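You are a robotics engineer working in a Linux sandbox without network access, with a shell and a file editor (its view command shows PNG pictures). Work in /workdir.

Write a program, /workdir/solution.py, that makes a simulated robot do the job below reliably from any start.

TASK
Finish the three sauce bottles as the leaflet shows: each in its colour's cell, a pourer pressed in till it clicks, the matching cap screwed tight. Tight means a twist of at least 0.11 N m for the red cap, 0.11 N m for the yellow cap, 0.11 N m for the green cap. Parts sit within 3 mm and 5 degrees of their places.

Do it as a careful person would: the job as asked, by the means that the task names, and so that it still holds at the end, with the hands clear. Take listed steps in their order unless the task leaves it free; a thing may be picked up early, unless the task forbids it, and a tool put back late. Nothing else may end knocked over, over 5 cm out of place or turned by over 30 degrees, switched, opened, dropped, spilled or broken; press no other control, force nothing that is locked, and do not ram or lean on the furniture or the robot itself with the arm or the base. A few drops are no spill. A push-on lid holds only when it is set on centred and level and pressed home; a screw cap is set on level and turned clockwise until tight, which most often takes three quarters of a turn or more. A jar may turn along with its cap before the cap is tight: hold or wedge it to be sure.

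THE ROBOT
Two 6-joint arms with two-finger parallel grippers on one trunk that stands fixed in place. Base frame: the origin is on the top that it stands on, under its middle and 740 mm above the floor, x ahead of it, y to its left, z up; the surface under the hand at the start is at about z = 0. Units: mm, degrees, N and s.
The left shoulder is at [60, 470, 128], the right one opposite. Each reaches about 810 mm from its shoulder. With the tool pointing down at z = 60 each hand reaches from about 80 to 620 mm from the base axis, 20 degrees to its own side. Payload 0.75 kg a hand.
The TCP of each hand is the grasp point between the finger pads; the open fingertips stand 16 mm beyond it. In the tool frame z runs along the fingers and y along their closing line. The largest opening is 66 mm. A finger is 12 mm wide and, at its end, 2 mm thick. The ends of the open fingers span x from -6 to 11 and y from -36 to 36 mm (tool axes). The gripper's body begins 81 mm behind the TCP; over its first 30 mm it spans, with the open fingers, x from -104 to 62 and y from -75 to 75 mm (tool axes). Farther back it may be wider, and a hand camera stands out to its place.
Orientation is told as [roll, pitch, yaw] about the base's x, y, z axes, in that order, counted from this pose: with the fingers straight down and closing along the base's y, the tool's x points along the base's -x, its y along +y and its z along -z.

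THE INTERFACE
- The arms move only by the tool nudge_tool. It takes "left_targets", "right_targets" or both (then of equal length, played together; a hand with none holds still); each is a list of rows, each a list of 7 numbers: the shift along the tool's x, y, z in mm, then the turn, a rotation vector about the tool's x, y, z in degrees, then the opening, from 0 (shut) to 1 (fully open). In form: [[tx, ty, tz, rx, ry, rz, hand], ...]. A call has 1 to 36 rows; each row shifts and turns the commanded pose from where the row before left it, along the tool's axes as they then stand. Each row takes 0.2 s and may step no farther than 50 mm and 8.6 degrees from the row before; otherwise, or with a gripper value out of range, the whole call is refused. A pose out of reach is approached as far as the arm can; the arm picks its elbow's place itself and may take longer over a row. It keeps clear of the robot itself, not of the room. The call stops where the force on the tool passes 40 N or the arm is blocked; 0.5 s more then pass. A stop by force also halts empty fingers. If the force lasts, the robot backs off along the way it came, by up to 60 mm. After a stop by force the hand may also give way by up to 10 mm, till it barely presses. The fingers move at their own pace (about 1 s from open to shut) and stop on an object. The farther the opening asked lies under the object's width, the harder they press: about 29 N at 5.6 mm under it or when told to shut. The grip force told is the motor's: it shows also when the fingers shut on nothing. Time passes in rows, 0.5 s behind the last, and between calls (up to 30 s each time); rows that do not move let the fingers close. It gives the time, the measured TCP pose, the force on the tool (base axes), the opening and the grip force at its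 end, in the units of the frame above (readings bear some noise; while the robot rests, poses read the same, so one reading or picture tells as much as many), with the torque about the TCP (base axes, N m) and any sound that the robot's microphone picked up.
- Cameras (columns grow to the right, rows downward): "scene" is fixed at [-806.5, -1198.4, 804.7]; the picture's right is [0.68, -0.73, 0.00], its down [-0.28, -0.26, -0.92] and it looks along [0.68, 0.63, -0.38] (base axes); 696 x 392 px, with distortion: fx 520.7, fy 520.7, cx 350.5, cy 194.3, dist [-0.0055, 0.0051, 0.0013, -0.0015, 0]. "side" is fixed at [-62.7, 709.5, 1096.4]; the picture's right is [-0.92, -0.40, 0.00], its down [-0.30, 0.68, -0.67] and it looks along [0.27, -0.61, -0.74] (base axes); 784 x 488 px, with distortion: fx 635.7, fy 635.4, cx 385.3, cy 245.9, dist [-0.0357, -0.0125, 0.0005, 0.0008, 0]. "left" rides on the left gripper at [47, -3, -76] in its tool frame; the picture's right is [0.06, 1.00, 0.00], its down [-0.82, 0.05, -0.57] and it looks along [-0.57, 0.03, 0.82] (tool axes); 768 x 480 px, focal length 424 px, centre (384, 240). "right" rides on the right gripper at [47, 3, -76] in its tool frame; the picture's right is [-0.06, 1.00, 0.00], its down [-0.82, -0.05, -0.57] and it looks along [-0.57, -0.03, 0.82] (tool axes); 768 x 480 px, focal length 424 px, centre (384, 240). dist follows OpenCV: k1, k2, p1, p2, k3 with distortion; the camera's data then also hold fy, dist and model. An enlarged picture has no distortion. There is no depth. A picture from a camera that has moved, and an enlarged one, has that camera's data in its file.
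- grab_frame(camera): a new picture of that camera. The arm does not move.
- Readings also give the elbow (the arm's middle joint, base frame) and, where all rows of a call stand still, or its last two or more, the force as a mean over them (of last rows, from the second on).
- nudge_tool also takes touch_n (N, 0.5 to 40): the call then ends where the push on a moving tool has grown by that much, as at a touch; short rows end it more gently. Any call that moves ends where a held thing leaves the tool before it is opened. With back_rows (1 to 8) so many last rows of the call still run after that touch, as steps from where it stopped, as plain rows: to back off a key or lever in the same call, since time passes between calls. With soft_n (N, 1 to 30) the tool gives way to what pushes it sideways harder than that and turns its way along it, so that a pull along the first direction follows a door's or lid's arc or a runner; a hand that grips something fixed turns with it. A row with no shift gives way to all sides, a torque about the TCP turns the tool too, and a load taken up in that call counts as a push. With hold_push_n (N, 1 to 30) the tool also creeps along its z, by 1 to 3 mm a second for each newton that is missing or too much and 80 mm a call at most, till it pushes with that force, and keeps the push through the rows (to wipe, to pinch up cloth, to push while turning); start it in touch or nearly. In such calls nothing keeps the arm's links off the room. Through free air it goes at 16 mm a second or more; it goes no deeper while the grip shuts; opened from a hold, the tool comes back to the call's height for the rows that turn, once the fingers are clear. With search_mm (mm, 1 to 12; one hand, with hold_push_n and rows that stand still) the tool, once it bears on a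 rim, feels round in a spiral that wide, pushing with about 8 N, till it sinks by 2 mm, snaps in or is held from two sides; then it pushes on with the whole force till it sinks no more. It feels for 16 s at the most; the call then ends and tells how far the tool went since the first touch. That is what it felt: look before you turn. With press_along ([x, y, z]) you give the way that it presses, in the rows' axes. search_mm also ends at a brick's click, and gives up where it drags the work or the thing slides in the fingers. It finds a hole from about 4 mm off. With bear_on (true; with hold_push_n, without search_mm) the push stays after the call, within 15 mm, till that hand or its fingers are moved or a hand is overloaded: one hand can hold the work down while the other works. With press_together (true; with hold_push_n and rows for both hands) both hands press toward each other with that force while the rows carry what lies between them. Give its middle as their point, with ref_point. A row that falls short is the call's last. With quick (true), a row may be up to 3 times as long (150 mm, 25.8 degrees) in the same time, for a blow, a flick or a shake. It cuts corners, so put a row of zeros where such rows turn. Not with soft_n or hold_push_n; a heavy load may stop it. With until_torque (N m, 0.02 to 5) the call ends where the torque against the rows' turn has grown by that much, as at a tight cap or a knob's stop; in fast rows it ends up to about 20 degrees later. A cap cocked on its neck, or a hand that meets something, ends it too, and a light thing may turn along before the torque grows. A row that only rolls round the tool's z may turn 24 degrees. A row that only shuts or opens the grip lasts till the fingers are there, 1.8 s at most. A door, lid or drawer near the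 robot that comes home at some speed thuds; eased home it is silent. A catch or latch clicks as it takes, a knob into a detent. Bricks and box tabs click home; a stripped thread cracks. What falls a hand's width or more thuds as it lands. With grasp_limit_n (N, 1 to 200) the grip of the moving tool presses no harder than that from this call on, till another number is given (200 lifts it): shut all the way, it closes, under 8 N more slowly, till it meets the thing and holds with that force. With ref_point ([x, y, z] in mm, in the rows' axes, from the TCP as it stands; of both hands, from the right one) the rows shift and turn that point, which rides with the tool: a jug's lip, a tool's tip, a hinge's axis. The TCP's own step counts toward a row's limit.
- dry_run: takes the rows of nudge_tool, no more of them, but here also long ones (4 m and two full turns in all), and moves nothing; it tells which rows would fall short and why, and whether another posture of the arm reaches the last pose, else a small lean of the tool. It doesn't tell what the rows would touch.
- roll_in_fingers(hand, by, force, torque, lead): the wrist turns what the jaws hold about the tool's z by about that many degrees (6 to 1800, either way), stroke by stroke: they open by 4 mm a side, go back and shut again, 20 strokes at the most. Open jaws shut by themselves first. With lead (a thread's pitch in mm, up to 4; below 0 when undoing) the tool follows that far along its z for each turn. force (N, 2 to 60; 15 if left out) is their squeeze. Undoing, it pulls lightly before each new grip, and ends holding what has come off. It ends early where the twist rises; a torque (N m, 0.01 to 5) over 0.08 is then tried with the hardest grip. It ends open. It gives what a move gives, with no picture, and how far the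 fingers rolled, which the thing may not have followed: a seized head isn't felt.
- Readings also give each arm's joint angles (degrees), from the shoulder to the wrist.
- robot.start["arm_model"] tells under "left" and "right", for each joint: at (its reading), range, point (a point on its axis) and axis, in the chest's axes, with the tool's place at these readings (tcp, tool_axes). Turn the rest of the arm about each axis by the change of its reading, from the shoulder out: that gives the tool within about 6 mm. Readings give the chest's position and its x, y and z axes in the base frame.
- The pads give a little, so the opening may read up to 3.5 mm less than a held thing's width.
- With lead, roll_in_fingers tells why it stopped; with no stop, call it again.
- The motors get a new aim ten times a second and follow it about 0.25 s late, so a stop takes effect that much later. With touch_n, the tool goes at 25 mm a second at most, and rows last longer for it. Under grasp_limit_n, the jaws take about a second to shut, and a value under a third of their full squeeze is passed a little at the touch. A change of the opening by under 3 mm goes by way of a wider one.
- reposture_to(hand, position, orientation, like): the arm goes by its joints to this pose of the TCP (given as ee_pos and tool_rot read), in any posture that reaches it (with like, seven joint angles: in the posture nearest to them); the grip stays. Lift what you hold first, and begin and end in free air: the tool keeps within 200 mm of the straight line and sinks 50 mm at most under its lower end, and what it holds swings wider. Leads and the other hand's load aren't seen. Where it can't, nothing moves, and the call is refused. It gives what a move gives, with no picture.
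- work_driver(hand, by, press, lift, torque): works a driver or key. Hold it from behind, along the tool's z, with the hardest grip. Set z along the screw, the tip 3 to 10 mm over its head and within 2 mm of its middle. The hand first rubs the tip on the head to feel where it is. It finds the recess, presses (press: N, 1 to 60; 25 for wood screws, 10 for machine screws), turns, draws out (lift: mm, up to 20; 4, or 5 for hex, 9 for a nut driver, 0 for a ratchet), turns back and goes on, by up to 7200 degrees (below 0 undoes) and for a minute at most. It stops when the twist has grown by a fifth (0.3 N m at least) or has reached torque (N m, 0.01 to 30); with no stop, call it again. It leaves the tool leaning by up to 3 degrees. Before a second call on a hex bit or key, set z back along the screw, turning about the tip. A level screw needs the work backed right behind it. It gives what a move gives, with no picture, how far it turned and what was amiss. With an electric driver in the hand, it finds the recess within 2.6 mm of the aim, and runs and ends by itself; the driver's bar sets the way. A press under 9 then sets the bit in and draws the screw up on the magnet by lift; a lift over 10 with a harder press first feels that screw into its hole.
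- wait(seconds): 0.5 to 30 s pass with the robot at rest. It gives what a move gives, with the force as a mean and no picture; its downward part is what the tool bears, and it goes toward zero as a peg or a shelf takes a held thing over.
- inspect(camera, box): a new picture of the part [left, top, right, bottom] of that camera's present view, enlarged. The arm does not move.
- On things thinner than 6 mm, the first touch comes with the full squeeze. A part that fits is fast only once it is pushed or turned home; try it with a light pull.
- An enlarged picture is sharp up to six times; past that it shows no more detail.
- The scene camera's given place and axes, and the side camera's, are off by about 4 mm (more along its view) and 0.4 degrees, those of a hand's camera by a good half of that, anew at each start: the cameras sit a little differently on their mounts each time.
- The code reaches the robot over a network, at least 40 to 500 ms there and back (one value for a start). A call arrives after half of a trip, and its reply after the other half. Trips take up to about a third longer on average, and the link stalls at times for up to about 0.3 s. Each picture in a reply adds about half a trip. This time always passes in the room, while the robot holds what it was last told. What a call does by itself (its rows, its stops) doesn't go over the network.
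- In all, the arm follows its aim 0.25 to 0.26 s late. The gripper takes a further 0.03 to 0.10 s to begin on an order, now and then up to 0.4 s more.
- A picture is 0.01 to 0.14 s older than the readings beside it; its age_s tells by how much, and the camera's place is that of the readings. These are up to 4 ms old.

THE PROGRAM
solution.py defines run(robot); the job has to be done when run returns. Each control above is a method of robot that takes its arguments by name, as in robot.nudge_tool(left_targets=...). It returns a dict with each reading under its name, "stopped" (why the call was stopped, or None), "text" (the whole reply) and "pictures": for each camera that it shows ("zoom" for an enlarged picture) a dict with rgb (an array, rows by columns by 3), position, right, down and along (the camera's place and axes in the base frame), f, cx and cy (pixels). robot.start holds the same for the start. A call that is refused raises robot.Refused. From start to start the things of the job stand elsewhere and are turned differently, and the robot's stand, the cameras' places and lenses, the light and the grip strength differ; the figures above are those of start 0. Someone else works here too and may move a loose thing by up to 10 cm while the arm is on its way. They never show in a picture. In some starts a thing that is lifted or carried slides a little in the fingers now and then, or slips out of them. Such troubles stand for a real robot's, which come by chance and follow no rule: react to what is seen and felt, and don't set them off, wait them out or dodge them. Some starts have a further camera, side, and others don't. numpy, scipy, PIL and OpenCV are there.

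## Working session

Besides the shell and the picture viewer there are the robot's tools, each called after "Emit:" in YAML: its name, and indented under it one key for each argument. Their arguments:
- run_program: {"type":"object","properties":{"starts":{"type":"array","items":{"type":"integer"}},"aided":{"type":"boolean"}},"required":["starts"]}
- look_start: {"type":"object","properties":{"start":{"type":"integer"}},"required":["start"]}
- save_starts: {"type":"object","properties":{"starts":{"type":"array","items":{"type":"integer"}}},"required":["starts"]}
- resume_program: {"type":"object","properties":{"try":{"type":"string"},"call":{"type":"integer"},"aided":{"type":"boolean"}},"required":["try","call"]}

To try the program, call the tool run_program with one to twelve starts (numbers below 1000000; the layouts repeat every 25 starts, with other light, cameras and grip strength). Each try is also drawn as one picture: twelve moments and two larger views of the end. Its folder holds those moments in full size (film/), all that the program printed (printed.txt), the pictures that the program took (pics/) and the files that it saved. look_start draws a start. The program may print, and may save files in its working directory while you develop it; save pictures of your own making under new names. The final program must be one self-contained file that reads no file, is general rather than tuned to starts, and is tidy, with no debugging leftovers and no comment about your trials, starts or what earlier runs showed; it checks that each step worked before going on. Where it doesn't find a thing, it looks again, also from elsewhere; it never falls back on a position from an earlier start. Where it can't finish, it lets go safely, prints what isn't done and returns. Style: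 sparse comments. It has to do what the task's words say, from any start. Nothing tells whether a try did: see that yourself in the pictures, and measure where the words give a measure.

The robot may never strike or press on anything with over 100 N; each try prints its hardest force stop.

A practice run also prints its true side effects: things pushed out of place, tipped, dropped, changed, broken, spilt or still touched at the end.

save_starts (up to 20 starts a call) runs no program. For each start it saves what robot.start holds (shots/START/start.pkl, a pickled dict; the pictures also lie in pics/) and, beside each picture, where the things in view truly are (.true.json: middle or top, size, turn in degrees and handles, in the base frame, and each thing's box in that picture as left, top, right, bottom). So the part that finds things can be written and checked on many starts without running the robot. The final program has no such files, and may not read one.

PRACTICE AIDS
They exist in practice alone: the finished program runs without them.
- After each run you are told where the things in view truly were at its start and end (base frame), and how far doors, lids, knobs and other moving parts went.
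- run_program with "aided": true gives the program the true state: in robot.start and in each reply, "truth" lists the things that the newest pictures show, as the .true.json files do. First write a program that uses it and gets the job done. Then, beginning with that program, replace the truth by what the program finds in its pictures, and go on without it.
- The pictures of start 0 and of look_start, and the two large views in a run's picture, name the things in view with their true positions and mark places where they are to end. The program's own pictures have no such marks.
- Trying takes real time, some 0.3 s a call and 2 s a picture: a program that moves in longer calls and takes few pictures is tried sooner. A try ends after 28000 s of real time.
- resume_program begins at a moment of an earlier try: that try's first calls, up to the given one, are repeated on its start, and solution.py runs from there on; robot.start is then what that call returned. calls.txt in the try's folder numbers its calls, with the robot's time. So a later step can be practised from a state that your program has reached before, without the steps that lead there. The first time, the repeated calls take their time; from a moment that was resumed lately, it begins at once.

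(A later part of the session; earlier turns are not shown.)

View /workdir/v/a.jpg

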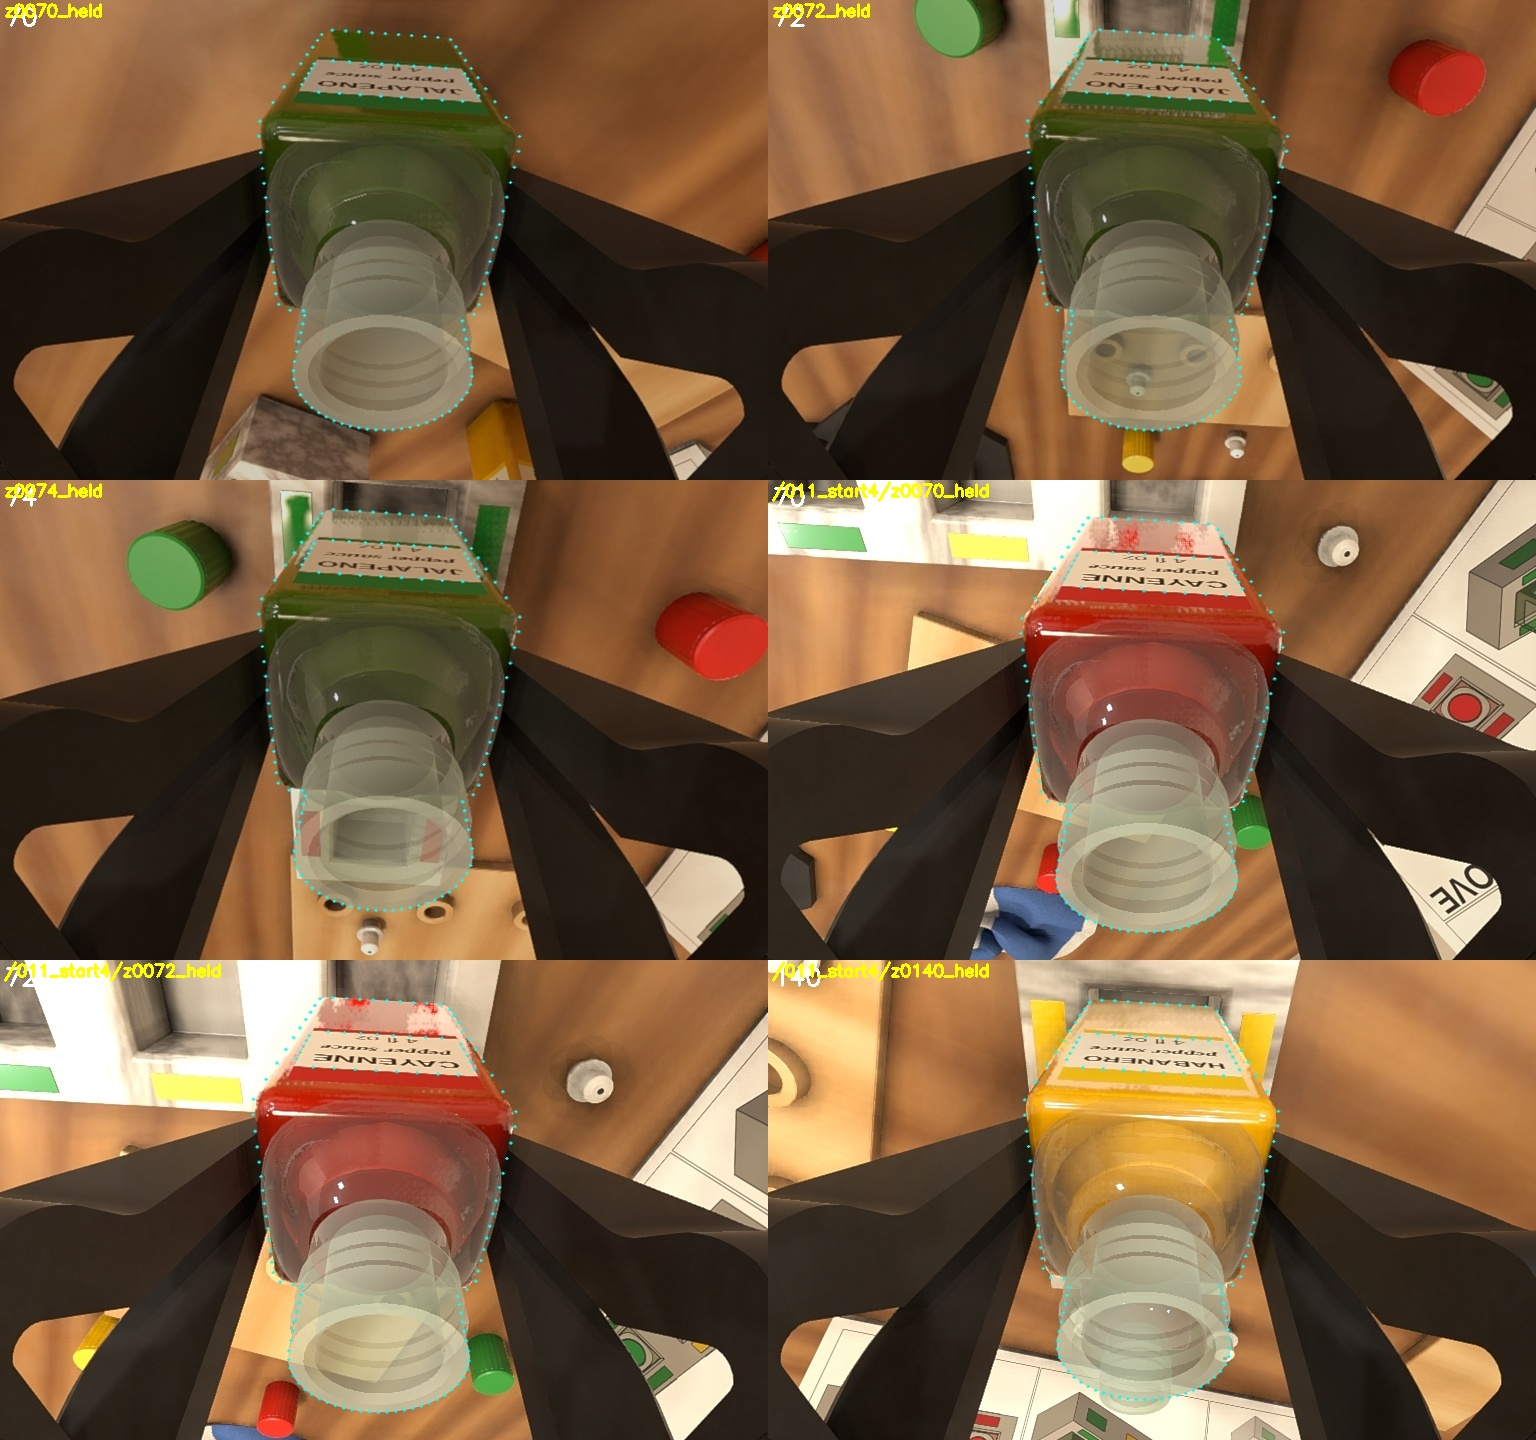

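```bash
cd /workdir && ls && wc -l src/*.py dev/wrap.py && cat mk.sh && cat src/a_geom.py src/b_view.py
```

```text
__pycache__
dev
exp
mk.sh
mont.py
out.txt
pics
runs
shots
solution.py
src
start0
v
  132 src/a_geom.py
  265 src/b_view.py
  174 src/c_arm.py
  145 src/d_move.py
  152 src/e_parts.py
  137 src/f_room.py
  180 src/g_find.py
  194 src/h_plan.py
  196 src/i_rig.py
  235 src/j_job.py
  108 dev/wrap.py
 1918 total
#!/bin/bash
cd /workdir; if [ "$1" = final ]; then cat src/*.py > solution.py; else cat src/*.py dev/wrap.py > solution.py; fi; python3 -m py_compile solution.py && wc -l solution.py
"""Finishes three sauce bottles: bottles into the caddy, pourers pressed in, caps screwed tight."""
import collections
import functools
import itertools
import re

import cv2
import numpy as np
from scipy import ndimage
from scipy.spatial.transform import Rotation

RAD = np.pi / 180
UP = np.array([0., 0., 1.])
DOWN = np.diag([-1., 1., -1.])
WOOD, RED, YELLOW, GREEN, PALE, DARK, BLUE, HIDDEN = range(8)
COLOURS = {RED: 'red', YELLOW: 'yellow', GREEN: 'green'}


class Trouble(Exception):
    """A step did not go as it should."""


# ---------------------------------------------------------------- geometry

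def norm(v):
    return float(np.linalg.norm(v))


def unit(v):
    v = np.asarray(v, float)
    return v / max(norm(v), 1e-9)


def skew(v):
    return np.array([[0, -v[2], v[1]], [v[2], 0, -v[0]], [-v[1], v[0], 0.]])


def cross(a, b):
    return skew(a) @ b


def turn(v):
    """Rotation matrix of a rotation vector in degrees."""
    return cv2.Rodrigues(np.asarray(v, float) * RAD)[0]


def turn_of(R):
    return Rotation.from_matrix(R).as_rotvec(degrees=True)


def rx(a):
    return turn([a, 0, 0])


def ry(a):
    return turn([0, a, 0])


def rz(a):
    return turn([0, 0, a])


def wrap(a, period=360):
    return (a + period / 2) % period - period / 2


def heading(v):
    return float(np.degrees(np.arctan2(v[1], v[0])))


def angle(a, b):
    return float(np.degrees(np.arccos(np.clip(unit(a) @ unit(b), -1, 1))))


def swing(a, b):
    """The smallest rotation that takes direction a to direction b."""
    axis = cross(unit(a), unit(b))
    if norm(axis) < 1e-9:
        axis = cross(a, [.6, .8, 0.01])
    return turn(unit(axis) * angle(a, b))


def pose(p=(0, 0, 0), R=None):
    T = np.eye(4)
    T[:3, 3] = p
    if R is not None:
        T[:3, :3] = R
    return T


def inv(T):
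    return pose(-T[:3, :3].T @ T[:3, 3], T[:3, :3].T)


def apply(T, points):
    return np.asarray(points, float) @ T[:3, :3].T + T[:3, 3]


def shifted(T, d):
    return pose(T[:3, 3] + d, T[:3, :3])


def about(point, R):
    return pose(point - R @ point, R)


def moved(T, x):
    """T shifted by x[:3] and turned by x[3:] about its own origin, both in base axes."""
    return pose(T[:3, 3] + x[:3], turn(x[3:6]) @ T[:3, :3])


def gap(A, B):
    """The x for which moved(A, x) is B."""
    return np.r_[B[:3, 3] - A[:3, 3], turn_of(B[:3, :3] @ A[:3, :3].T)]


def carry(origin, point):
    """Maps a small motion about origin to the same motion about point."""
    M = np.eye(6)
    M[:3, 3:] = -skew(point - origin) * RAD
    return M


def ring(radius, z, n=32):
    a = np.arange(n) * 2 * np.pi / n
    return np.c_[radius * np.cos(a), radius * np.sin(a), np.full(n, float(z))]


def grid(xs, ys, zs):
    return np.array(list(itertools.product(xs, ys, zs)), float)


# ---------------------------------------------------------------- pictures

def tones(rgb):
    """Red against green, green against blue, brightest and dimmest channel; overexposure is made up for."""
    r, g, b = np.moveaxis(rgb, -1, 0)
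    g = g + 45 * np.clip((g - 247) / 7, 0, 1)
    r = r + np.maximum(1.25 * g - r, 0) * np.clip((r - 247) / 7, 0, 1)
    return (np.log((r + 4) / (g + 4)), np.log((g + 11) / (b + 11)),
            np.maximum(np.maximum(r, g), b), np.minimum(np.minimum(r, g), b))


def classify(rgb):
    """Gives each pixel a colour class."""
    u, v, top, _ = tones(cv2.GaussianBlur(rgb, (0, 0), .8))
    labels = np.full(u.shape, WOOD, np.uint8)
    labels[u + v < .58] = PALE
    labels[(u > .68) & (u > v + .2)] = RED
    labels[(v > .68) & (v > u + .38)] = YELLOW
    labels[(u < .08) & (v > u + .35) & (v > .2)] = GREEN
    labels[(u < 0) & (v < -.1)] = BLUE
    labels[(top < 62) & (labels != GREEN) & (labels != RED) | (top < 25)] = DARK
    return labels


def likeness(rgb, colours):
    """How well each row of pixels suits its class, from 0 to 1."""
    u, v, top, low = tones(rgb)
    suits = [np.minimum((.85 - np.log((top + 10) / (low + 10))) / .4, (top - 35) / 40),
             np.minimum(u - .55, u - v - .05) / .25,
             np.minimum(np.minimum(v - .5, v - u - .2), 2 * u + .2) / .3,
             np.minimum(.28 - u, v - u - .2) / .3]
    return np.clip(np.select([colours[:, None] == c for c in (PALE, RED, YELLOW, GREEN)], suits), 0, 1)


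def sample(image, xy, nearest=False):
    xy = np.clip(xy, -9999, 9999).astype(np.float32)
    if nearest:
        return cv2.remap(image, xy, None, cv2.INTER_NEAREST, borderValue=HIDDEN)
    return cv2.remap(image, xy, None, cv2.INTER_LINEAR, borderMode=cv2.BORDER_REPLICATE)


def camera_pose(picture):
    axes = np.c_[picture['right'], picture['down'], picture['along']]
    return pose(picture['position'], Rotation.from_matrix(axes).as_matrix())


# One finger as the hand camera sees it; y counts outward from its pad.
FINGER_OUTLINE = np.array([(9, 0, 15.7), (-1.4, 0, 15.7), (-22.5, 5.3, -49), (0, 70, -62), (29.5, 70, -47),
                           (29.5, 18, -47), (19, 27, -38), (9, 1.5, 15.7)])


class View:
    """One picture of a hand camera, with the readings that place it."""

    def __init__(self, picture, arm):
        self.arm, self.opening = arm, arm.opening
        self.rgb, self.f = picture['rgb'], picture['f']
        self.centre = np.array([picture['cx'], picture['cy']]) - .5
        self.told, self.joints = camera_pose(picture), arm.joint_axes(arm.q)
        self.place()
        self.sort_pixels()
        self.over_caddy = None

    def place(self):
        self.T = self.arm.corrected(self.told @ inv(self.arm.mount), self.joints) @ self.arm.mount

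    @property
    def tool(self):
        return self.T @ inv(self.arm.mount) @ self.arm.fingers

    def sort_pixels(self):
        self.labels = classify(self.rgb.astype(np.float32))
        for side in (-1, 1):
            self.hide(self.project(apply(self.tool, (FINGER_OUTLINE + [0, self.opening / 2, 0]) * [1, side, 1])))

    def hide(self, polygon):
        polygon = [polygon.round().astype(np.int32)]
        cv2.fillPoly(self.labels, polygon, HIDDEN)
        cv2.polylines(self.labels, polygon, True, HIDDEN, 5)

    def project(self, points, T=None):
        T = self.T if T is None else T
        d = (points - T[:3, 3]) @ T[:3, :3]
        return d[..., :2] / np.maximum(d[..., 2:], 1.) * self.f + self.centre

    def rays(self, xy):
        xy = np.atleast_2d(xy)
        return np.c_[(xy - self.centre) / self.f, np.ones(len(xy))] @ self.T[:3, :3].T

    def on_level(self, xy, z):
        d = self.rays(xy)
        return self.T[:3, 3] + d * ((z - self.T[2, 3]) / np.minimum(d[:, 2], -1e-3))[:, None]

    def labels_at(self, points, T=None):
        xy = self.project(points, T)
        return sample(self.labels, xy.reshape(-1, xy.shape[-2], 2), True).reshape(xy.shape[:-1])

    def normals(self, points, along, out, T=None):
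        """The pixels of points on edges, and the edges' normals there, pointing the way of out."""
        xy = self.project(points, T)
        along = self.project(points + along * .5, T) - xy
        normals = np.c_[along[:, 1], -along[:, 0]] / (np.linalg.norm(along, axis=1)[:, None] + 1e-9)
        return xy, normals * np.sign(((self.project(points + out * .5, T) - xy) * normals).sum(1))[:, None]

    def slopes(self, points, normals, origin, T=None):
        """How far points move along picture normals for a small motion about origin."""
        T = self.T if T is None else T
        d = (points - T[:3, 3]) @ T[:3, :3]
        g = np.c_[normals, -(normals * d[:, :2]).sum(1) / d[:, 2]] * (self.f / d[:, 2:]) @ T[:3, :3].T
        return np.c_[g, np.cross(points - origin, g) * RAD]

    def edges(self, xy, normals, inside, outside, reach):
        """Finds along each normal where an inside class gives way to an outside one (bit masks)."""
        steps = np.arange(-reach - 4, reach + 5.)
        bits = 1 << sample(self.labels, xy[:, None] + normals[:, None] * steps[:, None], True).astype(int)
        a, b = (bits & inside[:, None] > 0) * 1., (bits & outside[:, None] > 0) * 1.
        n = 2 * reach + 1
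        score = sum(a[:, k:k + n] + b[:, k + 6:k + 6 + n] for k in range(3))
        score += .1 * (a[:, 3:3 + n] - a[:, 5:5 + n]) - .2 * abs(steps[4:-4]) / reach
        return score.max(1) > 4.5, self.sharpen(xy, normals, steps[4 + score.argmax(1)])

    def borders(self, xy, normals, colours, reach, plain):
        """Finds along each normal where a part's colour ends; plain is the weight of any other step in colour."""
        steps = np.arange(-reach - 3, reach + 4.)
        line = sample(self.rgb, xy[:, None] + normals[:, None] * steps[:, None]).astype(np.float32)
        line = (line[:, 1:] + line[:, :-1]) / 2
        like, level = likeness(line, colours), np.log(line + 25)
        score = like[:, :-5] - like[:, 5:]
        score += plain * np.minimum(np.linalg.norm(level[:, 1:-4] - level[:, 4:-1], axis=2) / .5, 1)
        best = (score + .3 * (like[:, 2:-3] - like[:, 3:-2]) - .15 * abs(steps[3:-3]) / reach).argmax(1)
        return score[np.arange(len(xy)), best] > .35, self.sharpen(xy, normals, steps[3 + best])

    def sharpen(self, xy, normals, coarse):
        fine = np.arange(-3, 3.01, .25)
        line = sample(self.rgb, xy[:, None] + normals[:, None] * (coarse[:, None] + fine)[..., None]).astype(float)
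        first, last = line[:, :3].mean(1), line[:, -3:].mean(1)
        step = first - last
        share = ((line - last[:, None]) * step[:, None]).sum(2) / ((step ** 2).sum(1)[:, None] + 1)
        return coarse - 3.125 + np.clip(share, 0, 1).sum(1) * .25

    def behind(self, caddy, points):
        """Which points the caddy's top hides."""
        eye = self.T[:3, 3]
        d = points - eye
        crossing = (eye - caddy[:3, 3] + d * (CADDY_TOP - eye[2]) / np.minimum(d[..., 2:], -1)) @ caddy[:3, :2]
        return (points[..., 2] < CADDY_TOP + 1) & (abs(crossing) < CADDY_HALF + 2).all(-1)


def find_fingers(views):
    """Where the fingers stand in the frame that the camera is taken to ride in."""
    view, grey = views[0], np.log(np.mean([v.rgb.mean(2) for v in views], 0).astype(np.float32) + 20)
    camera, shift = view.arm.mount, np.zeros(3)
    lines = [(0, 1, .2, .8, (0, -1, 0)), (7, 6, .02, .3, (1, 0, 0)), (1, 2, .03, .2, (0, -1, 0))]
    points, along, out = [], [], []
    for side, (i, j, t0, t1, away) in itertools.product((-1, 1), lines):
        a, b = (FINGER_OUTLINE[[i, j]] + [0, FULL_OPEN / 2, 0]) * [1, side, 1]
        for t in np.linspace(t0, t1, 12):
            points.append(a + t * (b - a))
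            along.append(unit(b - a))
            out.append(np.multiply(away, [1, side, 1]))
    for reach in (24, 16, 8, 4, 3):
        P = points + shift
        xy, normals = view.normals(P, np.array(along), np.array(out), camera)
        steps = np.arange(-reach, reach + .1, .25)
        line = sample(grey, xy[:, None] + normals[:, None] * steps[:, None])
        off = steps[ndimage.gaussian_filter1d(line, 3, 1, order=1).argmax(1)]
        A, x = view.slopes(P, normals, P, camera)[:, :3], np.zeros(3)
        for _ in range(8):
            w = 1 / (1 + ((off - A @ x) / (.2 * reach)) ** 2)
            x = np.linalg.solve(A.T @ (A * w[:, None]) + np.eye(3), A.T @ (w * off))
        shift += x
    return pose(shift) if (abs(off - A @ x) < 1.5).mean() > .6 else np.eye(4)


# ---------------------------------------------------------------- the caddy

CELL_X = {RED: -76., YELLOW: 0., GREEN: 76.}
CADDY_HALF, CADDY_TOP, MARK_Z, MARK_Y = np.array([116., 44.]), 46., 46.6, 34.5


def rectangle_edges(centre, half, counts):
    points, normals = [], []
    for k, sign in itertools.product((0, 1), (-1, 1)):
        for t in np.linspace(-1, 1, counts[1 - k] + 2)[1:-1]:
            p, n = np.array(centre, float), np.zeros(3)
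            p[k] += sign * half[k]
            p[1 - k] += t * half[1 - k]
            n[k] = sign
            points.append(p)
            normals.append(n)
    return np.array(points), np.array(normals)


def caddy_edges():
    parts = [(*rectangle_edges((x, y, MARK_Z), (18, 5.5), (9, 3)), colour)
             for colour, x in CELL_X.items() for y in (-MARK_Y, MARK_Y)]
    parts.append((*rectangle_edges((0, 0, CADDY_TOP), CADDY_HALF, (24, 12)), PALE))
    return (np.concatenate([p[0] for p in parts]), np.concatenate([p[1] for p in parts]),
            np.concatenate([np.full(len(p[0]), p[2]) for p in parts]))


EDGE_AT, EDGE_OUT, EDGE_CLASS = caddy_edges()
CADDY_SPOTS = EDGE_AT - 3 * EDGE_OUT


def fit_caddy(view, camera, reaches):
    """Refines the camera's pose in the caddy's frame on the edges of the marks and of the top."""
    mark = EDGE_CLASS != PALE
    start, bias, origin = camera, np.zeros(2), np.array([0, 0, CADDY_TOP])
    weak = np.diag(1 / np.array([40., 40, 40, 10, 10, 10, .3, .4]) ** 2)
    for reach in reaches:
        xy, normals = view.normals(EDGE_AT, np.cross(UP, EDGE_OUT), EDGE_OUT, camera)
        ok, off = view.edges(xy, normals, 1 << EDGE_CLASS, np.where(mark, 1 << PALE, 1 << WOOD), reach)
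        ok &= mark | (((camera[:3, 3] - EDGE_AT) * EDGE_OUT).sum(1) < 0)
        if (ok & mark).sum() < 12:
            return None
        A = np.c_[view.slopes(EDGE_AT, normals, origin, camera), mark, ~mark][ok]
        drift = np.r_[gap(pose(origin), inv(camera @ inv(start)) @ pose(origin)), bias]
        y = off[ok] - A[:, 6:] @ bias
        x = np.zeros(8)
        for _ in range(6):
            w = 1 / (1 + ((y - A @ x) / (.2 * reach)) ** 2) / .7 ** 2
            H = A.T @ (A * w[:, None])
            x = np.linalg.solve(H + weak, A.T @ (w * y) - weak @ drift)
        camera = inv(moved(pose(origin), x) @ pose(-origin)) @ camera
        bias = bias + x[6:]
    info = H[:6, :6] - H[:6, 6:] @ np.linalg.solve(H[6:, 6:] + weak[6:, 6:], H[6:, :6])
    good = abs(y - A @ x) < 1
    return dict(camera=camera, info=info, count=int(good.sum()), share=float(good.mean()),
                marks=int((good & mark[ok]).sum()))


def spot_caddy(view):
    """Looks for the caddy anywhere in a picture; gives its pose on the table and the fit, or None."""
    blobs = []
    for colour in COLOURS:
        n, _, stats, centres = cv2.connectedComponentsWithStats((view.labels == colour).astype(np.uint8))
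        for k in range(1, n):
            p = view.on_level(centres[k], MARK_Z)[0]
            d = p - view.T[:3, 3]
            area = stats[k, 4] * (d @ view.T[:3, 2]) ** 3 / view.f ** 2 / abs(d[2])
            if 150 < area < 750 and norm(d) < 600:
                blobs.append((colour, p))
    guesses = []
    for (c1, p1), (c2, p2) in itertools.combinations(blobs, 2):
        for y1, y2 in itertools.product((-MARK_Y, MARK_Y), repeat=2):
            a, b = np.array([CELL_X[c1], y1, MARK_Z]), np.array([CELL_X[c2], y2, MARK_Z])
            scale = norm(p2 - p1) / max(norm(b - a), 1)
            if not .8 < scale < 1.25:
                continue
            R = rz(heading(p2 - p1) - heading(b - a))
            camera = inv(pose(p1 - R @ a, R)) @ view.T
            camera[:3, 3] = a + (camera[:3, 3] - a) / scale
            hits = view.labels_at(CADDY_SPOTS, camera) == EDGE_CLASS
            guesses.append((hits[EDGE_CLASS != PALE].sum() + .3 * hits[EDGE_CLASS == PALE].sum(), camera))
    best = None
    for _, camera in sorted(guesses, key=lambda g: -g[0])[:4]:
        fit = fit_caddy(view, camera, (16, 12, 8, 4, 2, 2))
        if fit and fit['marks'] >= 60 and fit['share'] > .8 and (not best or fit['count'] > best[1]['count']):
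            T = view.T @ inv(fit['camera'])
            if angle(T[:3, 2], UP) < 12 and abs(fit['camera'][2, 3] - view.T[2, 3]) < 35:
                best = pose([T[0, 3], T[1, 3], 0], rz(heading(T[:3, 0]))), fit
    return best
```

```bash
cd /workdir && cat src/c_arm.py src/d_move.py
```

```text
# ---------------------------------------------------------------- the arms

UPPER, FOREARM, WRIST = np.array([60., 0, 300]), 300., 199.7
FLANGE = np.array([[0, 0, 1.], [0, 1, 0], [-1, 0, 0]])
FULL_REACH, FULL_OPEN, TIP = norm(UPPER) + FOREARM, 66., 15.7
# Spread of an arm's errors: joint zeros, tool offset, base offset, sag of shoulder, elbow and wrist.
ERROR_SPREAD = np.array([1, 1, 1, 3, 2, 2, 4, 3, 4, .5, .5, 2, 3, 3, 2, .3, .3, .3, .4, .4, .5])


class Kinematics:
    """The joints of one arm and the errors of its readings."""

    def __init__(self, side, start):
        self.side, self.sign = side, -1 if side == 'left' else 1
        model = start['arm_model'][side]
        self.shoulder = np.array(model['point'][1], float) + np.round(start['chest position'])
        self.signs = np.array([self.sign, 1, 1, self.sign, 1, self.sign])
        limits = np.sort(np.delete(model['range'], 2, 0) * self.signs[:, None], axis=1)
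        self.limits = np.clip(limits, np.c_[[-120, -180, 14, -115, 12, -180]], np.c_[[120, 180, 162, 115, 180, 180]])
        self.errors = np.zeros(len(ERROR_SPREAD))
        self.fingers = np.eye(4)

    def joint_axes(self, q):
        """A point on each joint's axis, its direction, and the pose of the tool."""
        waist = rz(q[0])
        upper = waist @ ry(q[1])
        elbow = self.shoulder + upper @ UPPER
        fore = upper @ ry(q[2] - 90)
        wrist = elbow + fore[:, 0] * FOREARM
        rolled = fore @ rx(q[3])
        hand = rolled @ ry(q[4]) @ rx(q[5])
        points = np.array([self.shoulder, self.shoulder, elbow, wrist, wrist, wrist])
        axes = np.array([UP, waist[:, 1], waist[:, 1], fore[:, 0], rolled[:, 1], hand[:, 0]])
        return points, axes, pose(wrist + hand[:, 0] * WRIST, hand @ FLANGE)

    def solve(self, T):
        """Joint angles for poses as the readings tell them, and how much reach is left over."""
        d = T[..., :3, 3] - T[..., :3, 2] * WRIST - self.shoulder
        reach, upper, lean = np.linalg.norm(d, axis=-1), norm(UPPER), np.arctan2(UPPER[0], UPPER[2])
        span = np.clip(reach, 50, FULL_REACH - .01)
        waist = np.arctan2(d[..., 1], d[..., 0])
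        shoulder = (np.arccos(d[..., 2] / reach) - lean
                    - np.arccos((upper ** 2 + span ** 2 - FOREARM ** 2) / (2 * upper * span)))
        elbow = np.pi + lean - np.arccos((upper ** 2 + FOREARM ** 2 - span ** 2) / (2 * upper * FOREARM))
        c, s, cp, sp = np.cos(waist), np.sin(waist), np.sin(shoulder + elbow), -np.cos(shoulder + elbow)
        fore = np.stack([c * cp, s * cp, -sp, -s, c, 0 * c, c * sp, s * sp, cp], -1).reshape(*c.shape, 3, 3)
        M = fore @ T[..., :3, :3] @ FLANGE.T
        wrist = (np.arctan2(M[..., 1, 0], -M[..., 2, 0]), np.arccos(np.clip(M[..., 0, 0], -1, 1)),
                 np.arctan2(M[..., 0, 1], M[..., 0, 2]))
        return np.stack([waist, shoulder, elbow, *wrist], -1) / RAD, FULL_REACH - reach

    def levers(self, joints):
        """How far gravity reaches out from shoulder, elbow and wrist, relative to a usual posture."""
        points, axes, T = joints
        d = T[:3, 3] - points[[1, 2, 4]]
        return (d[:, 0] * axes[[1, 2, 4], 1] - d[:, 1] * axes[[1, 2, 4], 0]) / [300, 300, 200] - [1.5, .9, 0]

    def corrected(self, told, joints):
        """Where the hand really is when the readings give the pose told."""
        e, (points, axes, _) = self.errors, joints
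        offsets = e[:6].copy()
        offsets[[1, 2, 4]] += e[18:] * self.levers(joints)
        T = told @ pose(e[6:9], turn(e[9:12]))
        for j in range(5, -1, -1):
            T = about(points[j], turn(axes[j] * offsets[j])) @ T
        return shifted(about(self.shoulder, turn(e[15:18])) @ T, e[12:15])

    def jacobian(self, joints, point):
        points, axes, _ = joints
        return np.c_[np.cross(axes, point - points) * RAD, axes].T

    def error_slopes(self, joints, point):
        J, T = self.jacobian(joints, point), joints[2]
        return np.c_[J, carry(T[:3, 3], point) @ np.kron(np.eye(2), T[:3, :3]), carry(self.shoulder, point),
                     J[:, [1, 2, 4]] * self.levers(joints)]

    def tool_at(self, q):
        joints = self.joint_axes(q)
        return self.corrected(joints[2], joints) @ self.fingers

    def rough_joints(self, T):
        """Like solve, for true poses of the fingers; the sag is left out."""
        e = self.errors
        base = shifted(about(self.shoulder, turn(e[15:18])), e[12:15])
        q, spare = self.solve(inv(base) @ T @ inv(pose(e[6:9], turn(e[9:12])) @ self.fingers))
        return q - e[:6], spare

    def leeway(self, q):
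        """How far the joints are from their limits."""
        return np.minimum(q - self.limits[:, 0], self.limits[:, 1] - q).min(-1)

    def joints_for(self, T, margin=2.):
        """The joint readings at which the fingers really stand at T; None if too near a limit."""
        q, spare = self.rough_joints(T)
        if spare < margin:
            return None
        q[[1, 2, 4]] -= self.errors[18:] * self.levers(self.joint_axes(q))
        return q if self.leeway(q) > margin else None


class Calibration:
    """Estimates both arms' errors and the caddy's pose from all sightings of the caddy."""
    FLOOR = np.diag([.25, .25, .25, .06, .06, .06]) ** 2

    def __init__(self, arms):
        self.arms, self.sightings, self.places, self.guesses = arms, [], [], []

    @property
    def caddy(self):
        x, y, yaw = self.places[-1]
        return pose([x, y, 0], rz(yaw))

    def new_place(self, T, doubt=500.):
        """From now on the caddy stands within about doubt of T."""
        if self.places and (not self.sightings or self.sightings[-1][-1] < len(self.places) - 1):
            self.places.pop()
            doubt = max(doubt, self.guesses.pop()[1][0])
        self.places.append(np.array([T[0, 3], T[1, 3], heading(T[:3, 0])]))
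        self.guesses.append((self.places[-1], np.array([doubt, doubt, doubt / 2])))

    def doubt(self, arm, joints):
        """The covariance of where an arm's camera will see the caddy."""
        n, i = len(ERROR_SPREAD), self.arms.index(arm)
        A = np.zeros((6, len(self.covariance)))
        A[:, i * n:i * n + n] = arm.error_slopes(joints, self.caddy[:3, 3] + UP * CADDY_TOP)
        A[[0, 1, 5], [-3, -2, -1]] = -1
        return A @ self.covariance @ A.T

    def gain(self, arm, q):
        """How much a sighting at these joint angles would tell."""
        return np.linalg.slogdet(self.doubt(arm, arm.joint_axes(q)) + 4 * self.FLOOR)[1]

    def weigh(self, view, fit):
        """How surprising a sighting is, and the camera's likeliest pose in the caddy's frame."""
        top, axes = pose(UP * CADDY_TOP), np.kron(np.eye(2), self.caddy[:3, :3])
        expected = inv(self.caddy) @ view.T
        r = gap(top, expected @ inv(fit['camera']) @ top)
        doubt = axes.T @ self.doubt(view.arm, view.joints) @ axes + 16 * self.FLOOR
        pull = np.linalg.solve(np.eye(6) + fit['info'] @ doubt, fit['info'] @ r)
        return r @ pull, top @ inv(moved(top, doubt @ pull)) @ expected

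    def add(self, view, fit):
        info = fit['info'] @ np.linalg.inv(np.eye(6) + self.FLOOR @ fit['info'])
        self.sightings.append((view.arm, view.told, view.joints, fit['camera'], (info + info.T) / 2,
                               len(self.places) - 1))
        for _ in range(3 if len(self.sightings) < 20 else 1):
            self.step()

    def step(self):
        n = len(ERROR_SPREAD)
        guesses, doubts = zip(*self.guesses)
        H = np.diag(1 / np.r_[ERROR_SPREAD, ERROR_SPREAD, np.ravel(doubts)] ** 2)
        b = -H @ np.r_[self.arms[0].errors, self.arms[1].errors, np.ravel(self.places) - np.ravel(guesses)]
        top = pose([0, 0, CADDY_TOP])
        for arm, told, joints, camera, info, k in self.sightings:
            x, y, yaw = self.places[k]
            caddy = pose([x, y, 0], rz(yaw)) @ top
            seen = arm.corrected(told @ inv(arm.mount), joints) @ arm.mount @ inv(camera) @ top
            local = np.kron(np.eye(2), rz(-yaw))
            r = local @ gap(seen, caddy)
            A = np.zeros((6, len(b)))
            i = self.arms.index(arm) * n
            A[:, i:i + n] = local @ arm.error_slopes(joints, caddy[:3, 3])
            A[:, 2 * n + 3 * k:2 * n + 3 * k + 3] = -local[:, [0, 1, 5]]
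            w = info / (1 + r @ info @ r / 40) if len(self.sightings) > 14 else info
            H += A.T @ w @ A
            b += A.T @ w @ r
        self.covariance = np.linalg.inv(H)
        x = self.covariance @ b
        for i, arm in enumerate(self.arms):
            arm.errors = arm.errors + x[i * n:i * n + n]
        self.places = [p + x[2 * n + 3 * k:2 * n + 3 * k + 3] for k, p in enumerate(self.places)]


class Arm(Kinematics):
    """Moves one arm. Each joint sticks within a band about its command; load tells where in it, -1 to 1."""

    def __init__(self, side, rig, start):
        super().__init__(side, start)
        self.rig, self.bias, self.grip, self.load = rig, np.zeros(3), 1., np.zeros(6)
        self.held, self.hold, self.width = None, None, 0
        self.read(start)
        self.command = self.told.copy()
        camera = camera_pose(start['pictures'][side])
        self.mount = pose([46.95, 2.7 * self.sign, -75.6], self.told[:3, :3].T @ camera[:3, :3])

    def read(self, reply):
        R = Rotation.from_euler('xyz', reply[self.side + '_tool_rot'], degrees=True).as_matrix() @ DOWN
        self.told = pose(reply[self.side + '_ee_pos'] - self.bias, R)
        self.q = self.solve(self.told)[0]
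        self.opening = reply[self.side + '_finger_gap']
        self.force = np.array(reply.get(self.side + '_mean force', reply[self.side + '_force']), float)
        self.twist = -float(R[:, 2] @ reply[self.side + '_ft_torque'])

    @property
    def tool(self):
        return self.corrected(self.told, self.joint_axes(self.q)) @ self.fingers

    @property
    def aim(self):
        return self.q + wrap(self.solve(self.command)[0] - self.q)

    @property
    def tip(self):
        """In the tool's frame, the foot of what it holds, or else the fingers' ends."""
        return self.hold[:3, 3] if self.held else UP * TIP

    def reach(self, T, most=10., margin=2.):
        """Like joints_for, but the tool leans about its tip towards the shoulder where that brings T within reach."""
        q, axis = self.joints_for(T, margin), unit(cross(UP, self.shoulder - T[:3, 3]))
        if q is None and self.rough_joints(T)[1] < margin:
            leans = (about(apply(T, self.tip), turn(axis * lean)) @ T for lean in np.arange(.3, most, .3))
            q = next((q for q in (self.joints_for(T, margin) for T in leans) if q is not None), None)
        return q

    def slack(self, q):
        """Half the width of each joint's band."""
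        reach = norm((self.joint_axes(q)[2][:3, 3] - self.shoulder)[:2])
        return np.array([.13, .5 + reach / 750, .4, .1, .2, .07])

    def look(self):
        view = View(self.rig.robot.grab_frame(camera=self.side)['pictures'][self.side], self)
        step = .3 * (self.told[:3, 3] - (view.told @ inv(self.mount))[:3, 3])
        self.bias = self.bias + step
        self.told, self.command = shifted(self.told, -step), shifted(self.command, -step)
        self.q = self.solve(self.told)[0]
        return view

    def send(self, aims, grip=None, rest=0, **options):
        """Leads the command through poses, one row each unless the step is too long."""
        self.grip = self.grip if grip is None else float(np.clip(grip / FULL_OPEN, 0, 1))
        path = [self.command]
        for aim in aims:
            first, d = path[-1], gap(path[-1], aim)
            n = int(max(norm(d[:3]) // 48, norm(d[3:]) // 8.4)) + 1
            path += [moved(first, d * (k + 1) / n) for k in range(n)]
        path += path[-1:] * rest
        while True:
            steps = [inv(a) @ b for a, b in zip(path[:36], path[1:37])]
            rows = [[*D[:3, 3].tolist(), *turn_of(D[:3, :3]).tolist(), self.grip] for D in steps]
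            reply = self.rig.call('nudge_tool', **{self.side + '_targets': rows}, **options)
            path = path[len(rows):]
            self.command = self.told.copy() if reply['stopped'] else path[0]
            if reply['stopped']:
                self.load[:] = 0
            if self.held and not self.grip and self.opening < self.width - 5:
                raise Trouble('it is no longer in the fingers')
            if reply['stopped'] or len(path) == 1:
                return reply

    def relax(self):
        """Takes the command back to where the arm is, so that it stops pressing."""
        self.send([self.told], rest=1)
        self.load[:] = 0

    def roll(self, by, step, lead=0., **options):
        """Turns the wrist, advancing by lead for each full turn."""
        turns = np.linspace(0, by, int(abs(by) / step) + 2)[1:]
        return self.send([self.command @ pose(UP * lead * a / 360, rz(a)) for a in turns], **options)

    def play(self, aims, **options):
        """Leads the command through joint angles."""
        slack, last = self.slack(aims[-1]), self.aim
        for aim in aims:
            self.load, last = np.clip(self.load + (aim - last) / slack, -1, 1), aim
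        return self.send([self.joint_axes(aim)[2] for aim in aims], **options)

    def follow(self, qs, **options):
        """Goes through joint angles, a row each, taking up the slack where a joint turns back."""
        middle = self.aim - self.q - self.load * self.slack(self.q)
        load, last, aims = self.load, self.q, []
        for q in qs:
            slack = self.slack(q)
            load, last = np.clip(load + 3 * (q - last) / slack, -1, 1), q
            aims.append(q + middle + load * slack)
        return self.play(aims, **options)

    def swing_to(self, qs, step=40., **options):
        """Goes through free air, straight in joint space to each of qs."""
        lag = self.load * self.slack(self.q)
        if abs(self.aim - self.q - lag).max() > 1.6:
            self.command = self.joint_axes(self.q + lag)[2]
        path = [self.q]
        for q in qs:
            first = path[-1]
            tips = [self.joint_axes(first + (q - first) * t)[2] for t in np.linspace(0, 1, 7)]
            n = int(sum(max(norm(d[:3]) / step, norm(d[3:]) / 7.5) for d in map(gap, tips, tips[1:]))) + 1
            path += [first + (q - first) * (k + 1) / n for k in range(n)]
        return self.follow(path[1:], **options)

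    def line(self, T, step=10., **options):
        """Goes straight to T, or as far as the arm reaches."""
        first = self.tool
        d = gap(first, T)
        n = int(max(norm(d[:3]) / step, norm(d[3:]) / 6)) + 1
        qs = [self.reach(moved(first, d * (k + 1) / n), margin=1) for k in range(n)]
        return self.follow([q for q in qs if q is not None] or [self.q], **options)

    def settle(self, T, across, along=1.5, way=-UP, tries=5):
        """Repeats a short run-up to T, with every joint turning one way, till the tip is that near its place."""
        goal = self.reach(T, margin=1)
        if goal is None:
            raise Trouble('out of reach')
        T = self.tool_at(goal)
        for k in range(tries + 1):
            tool = self.tool
            miss = apply(T, self.tip) - apply(tool, self.tip)
            near = norm(cross(miss, way)) < across and abs(miss @ way) < along and norm(gap(tool, T)[3:]) < 1.2
            if near or k == tries:
                return near
            joints, slack = self.joint_axes(goal), self.slack(goal)
            rate = np.linalg.solve(self.jacobian(joints, joints[2][:3, 3]), np.r_[way, 0, 0, 0])
            sense = np.where(rate < -.01, -1., 1.)
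            sense[1] = 1
            end = self.aim + (goal - self.q) * (1 if k < 2 else .7) + (sense - self.load) * slack
            back = sense * np.maximum(2.4 * slack + .3, 6 * abs(rate))
            self.play([end - back * share for share in (1, 1, .6, .3, .12, .03, 0)])
```

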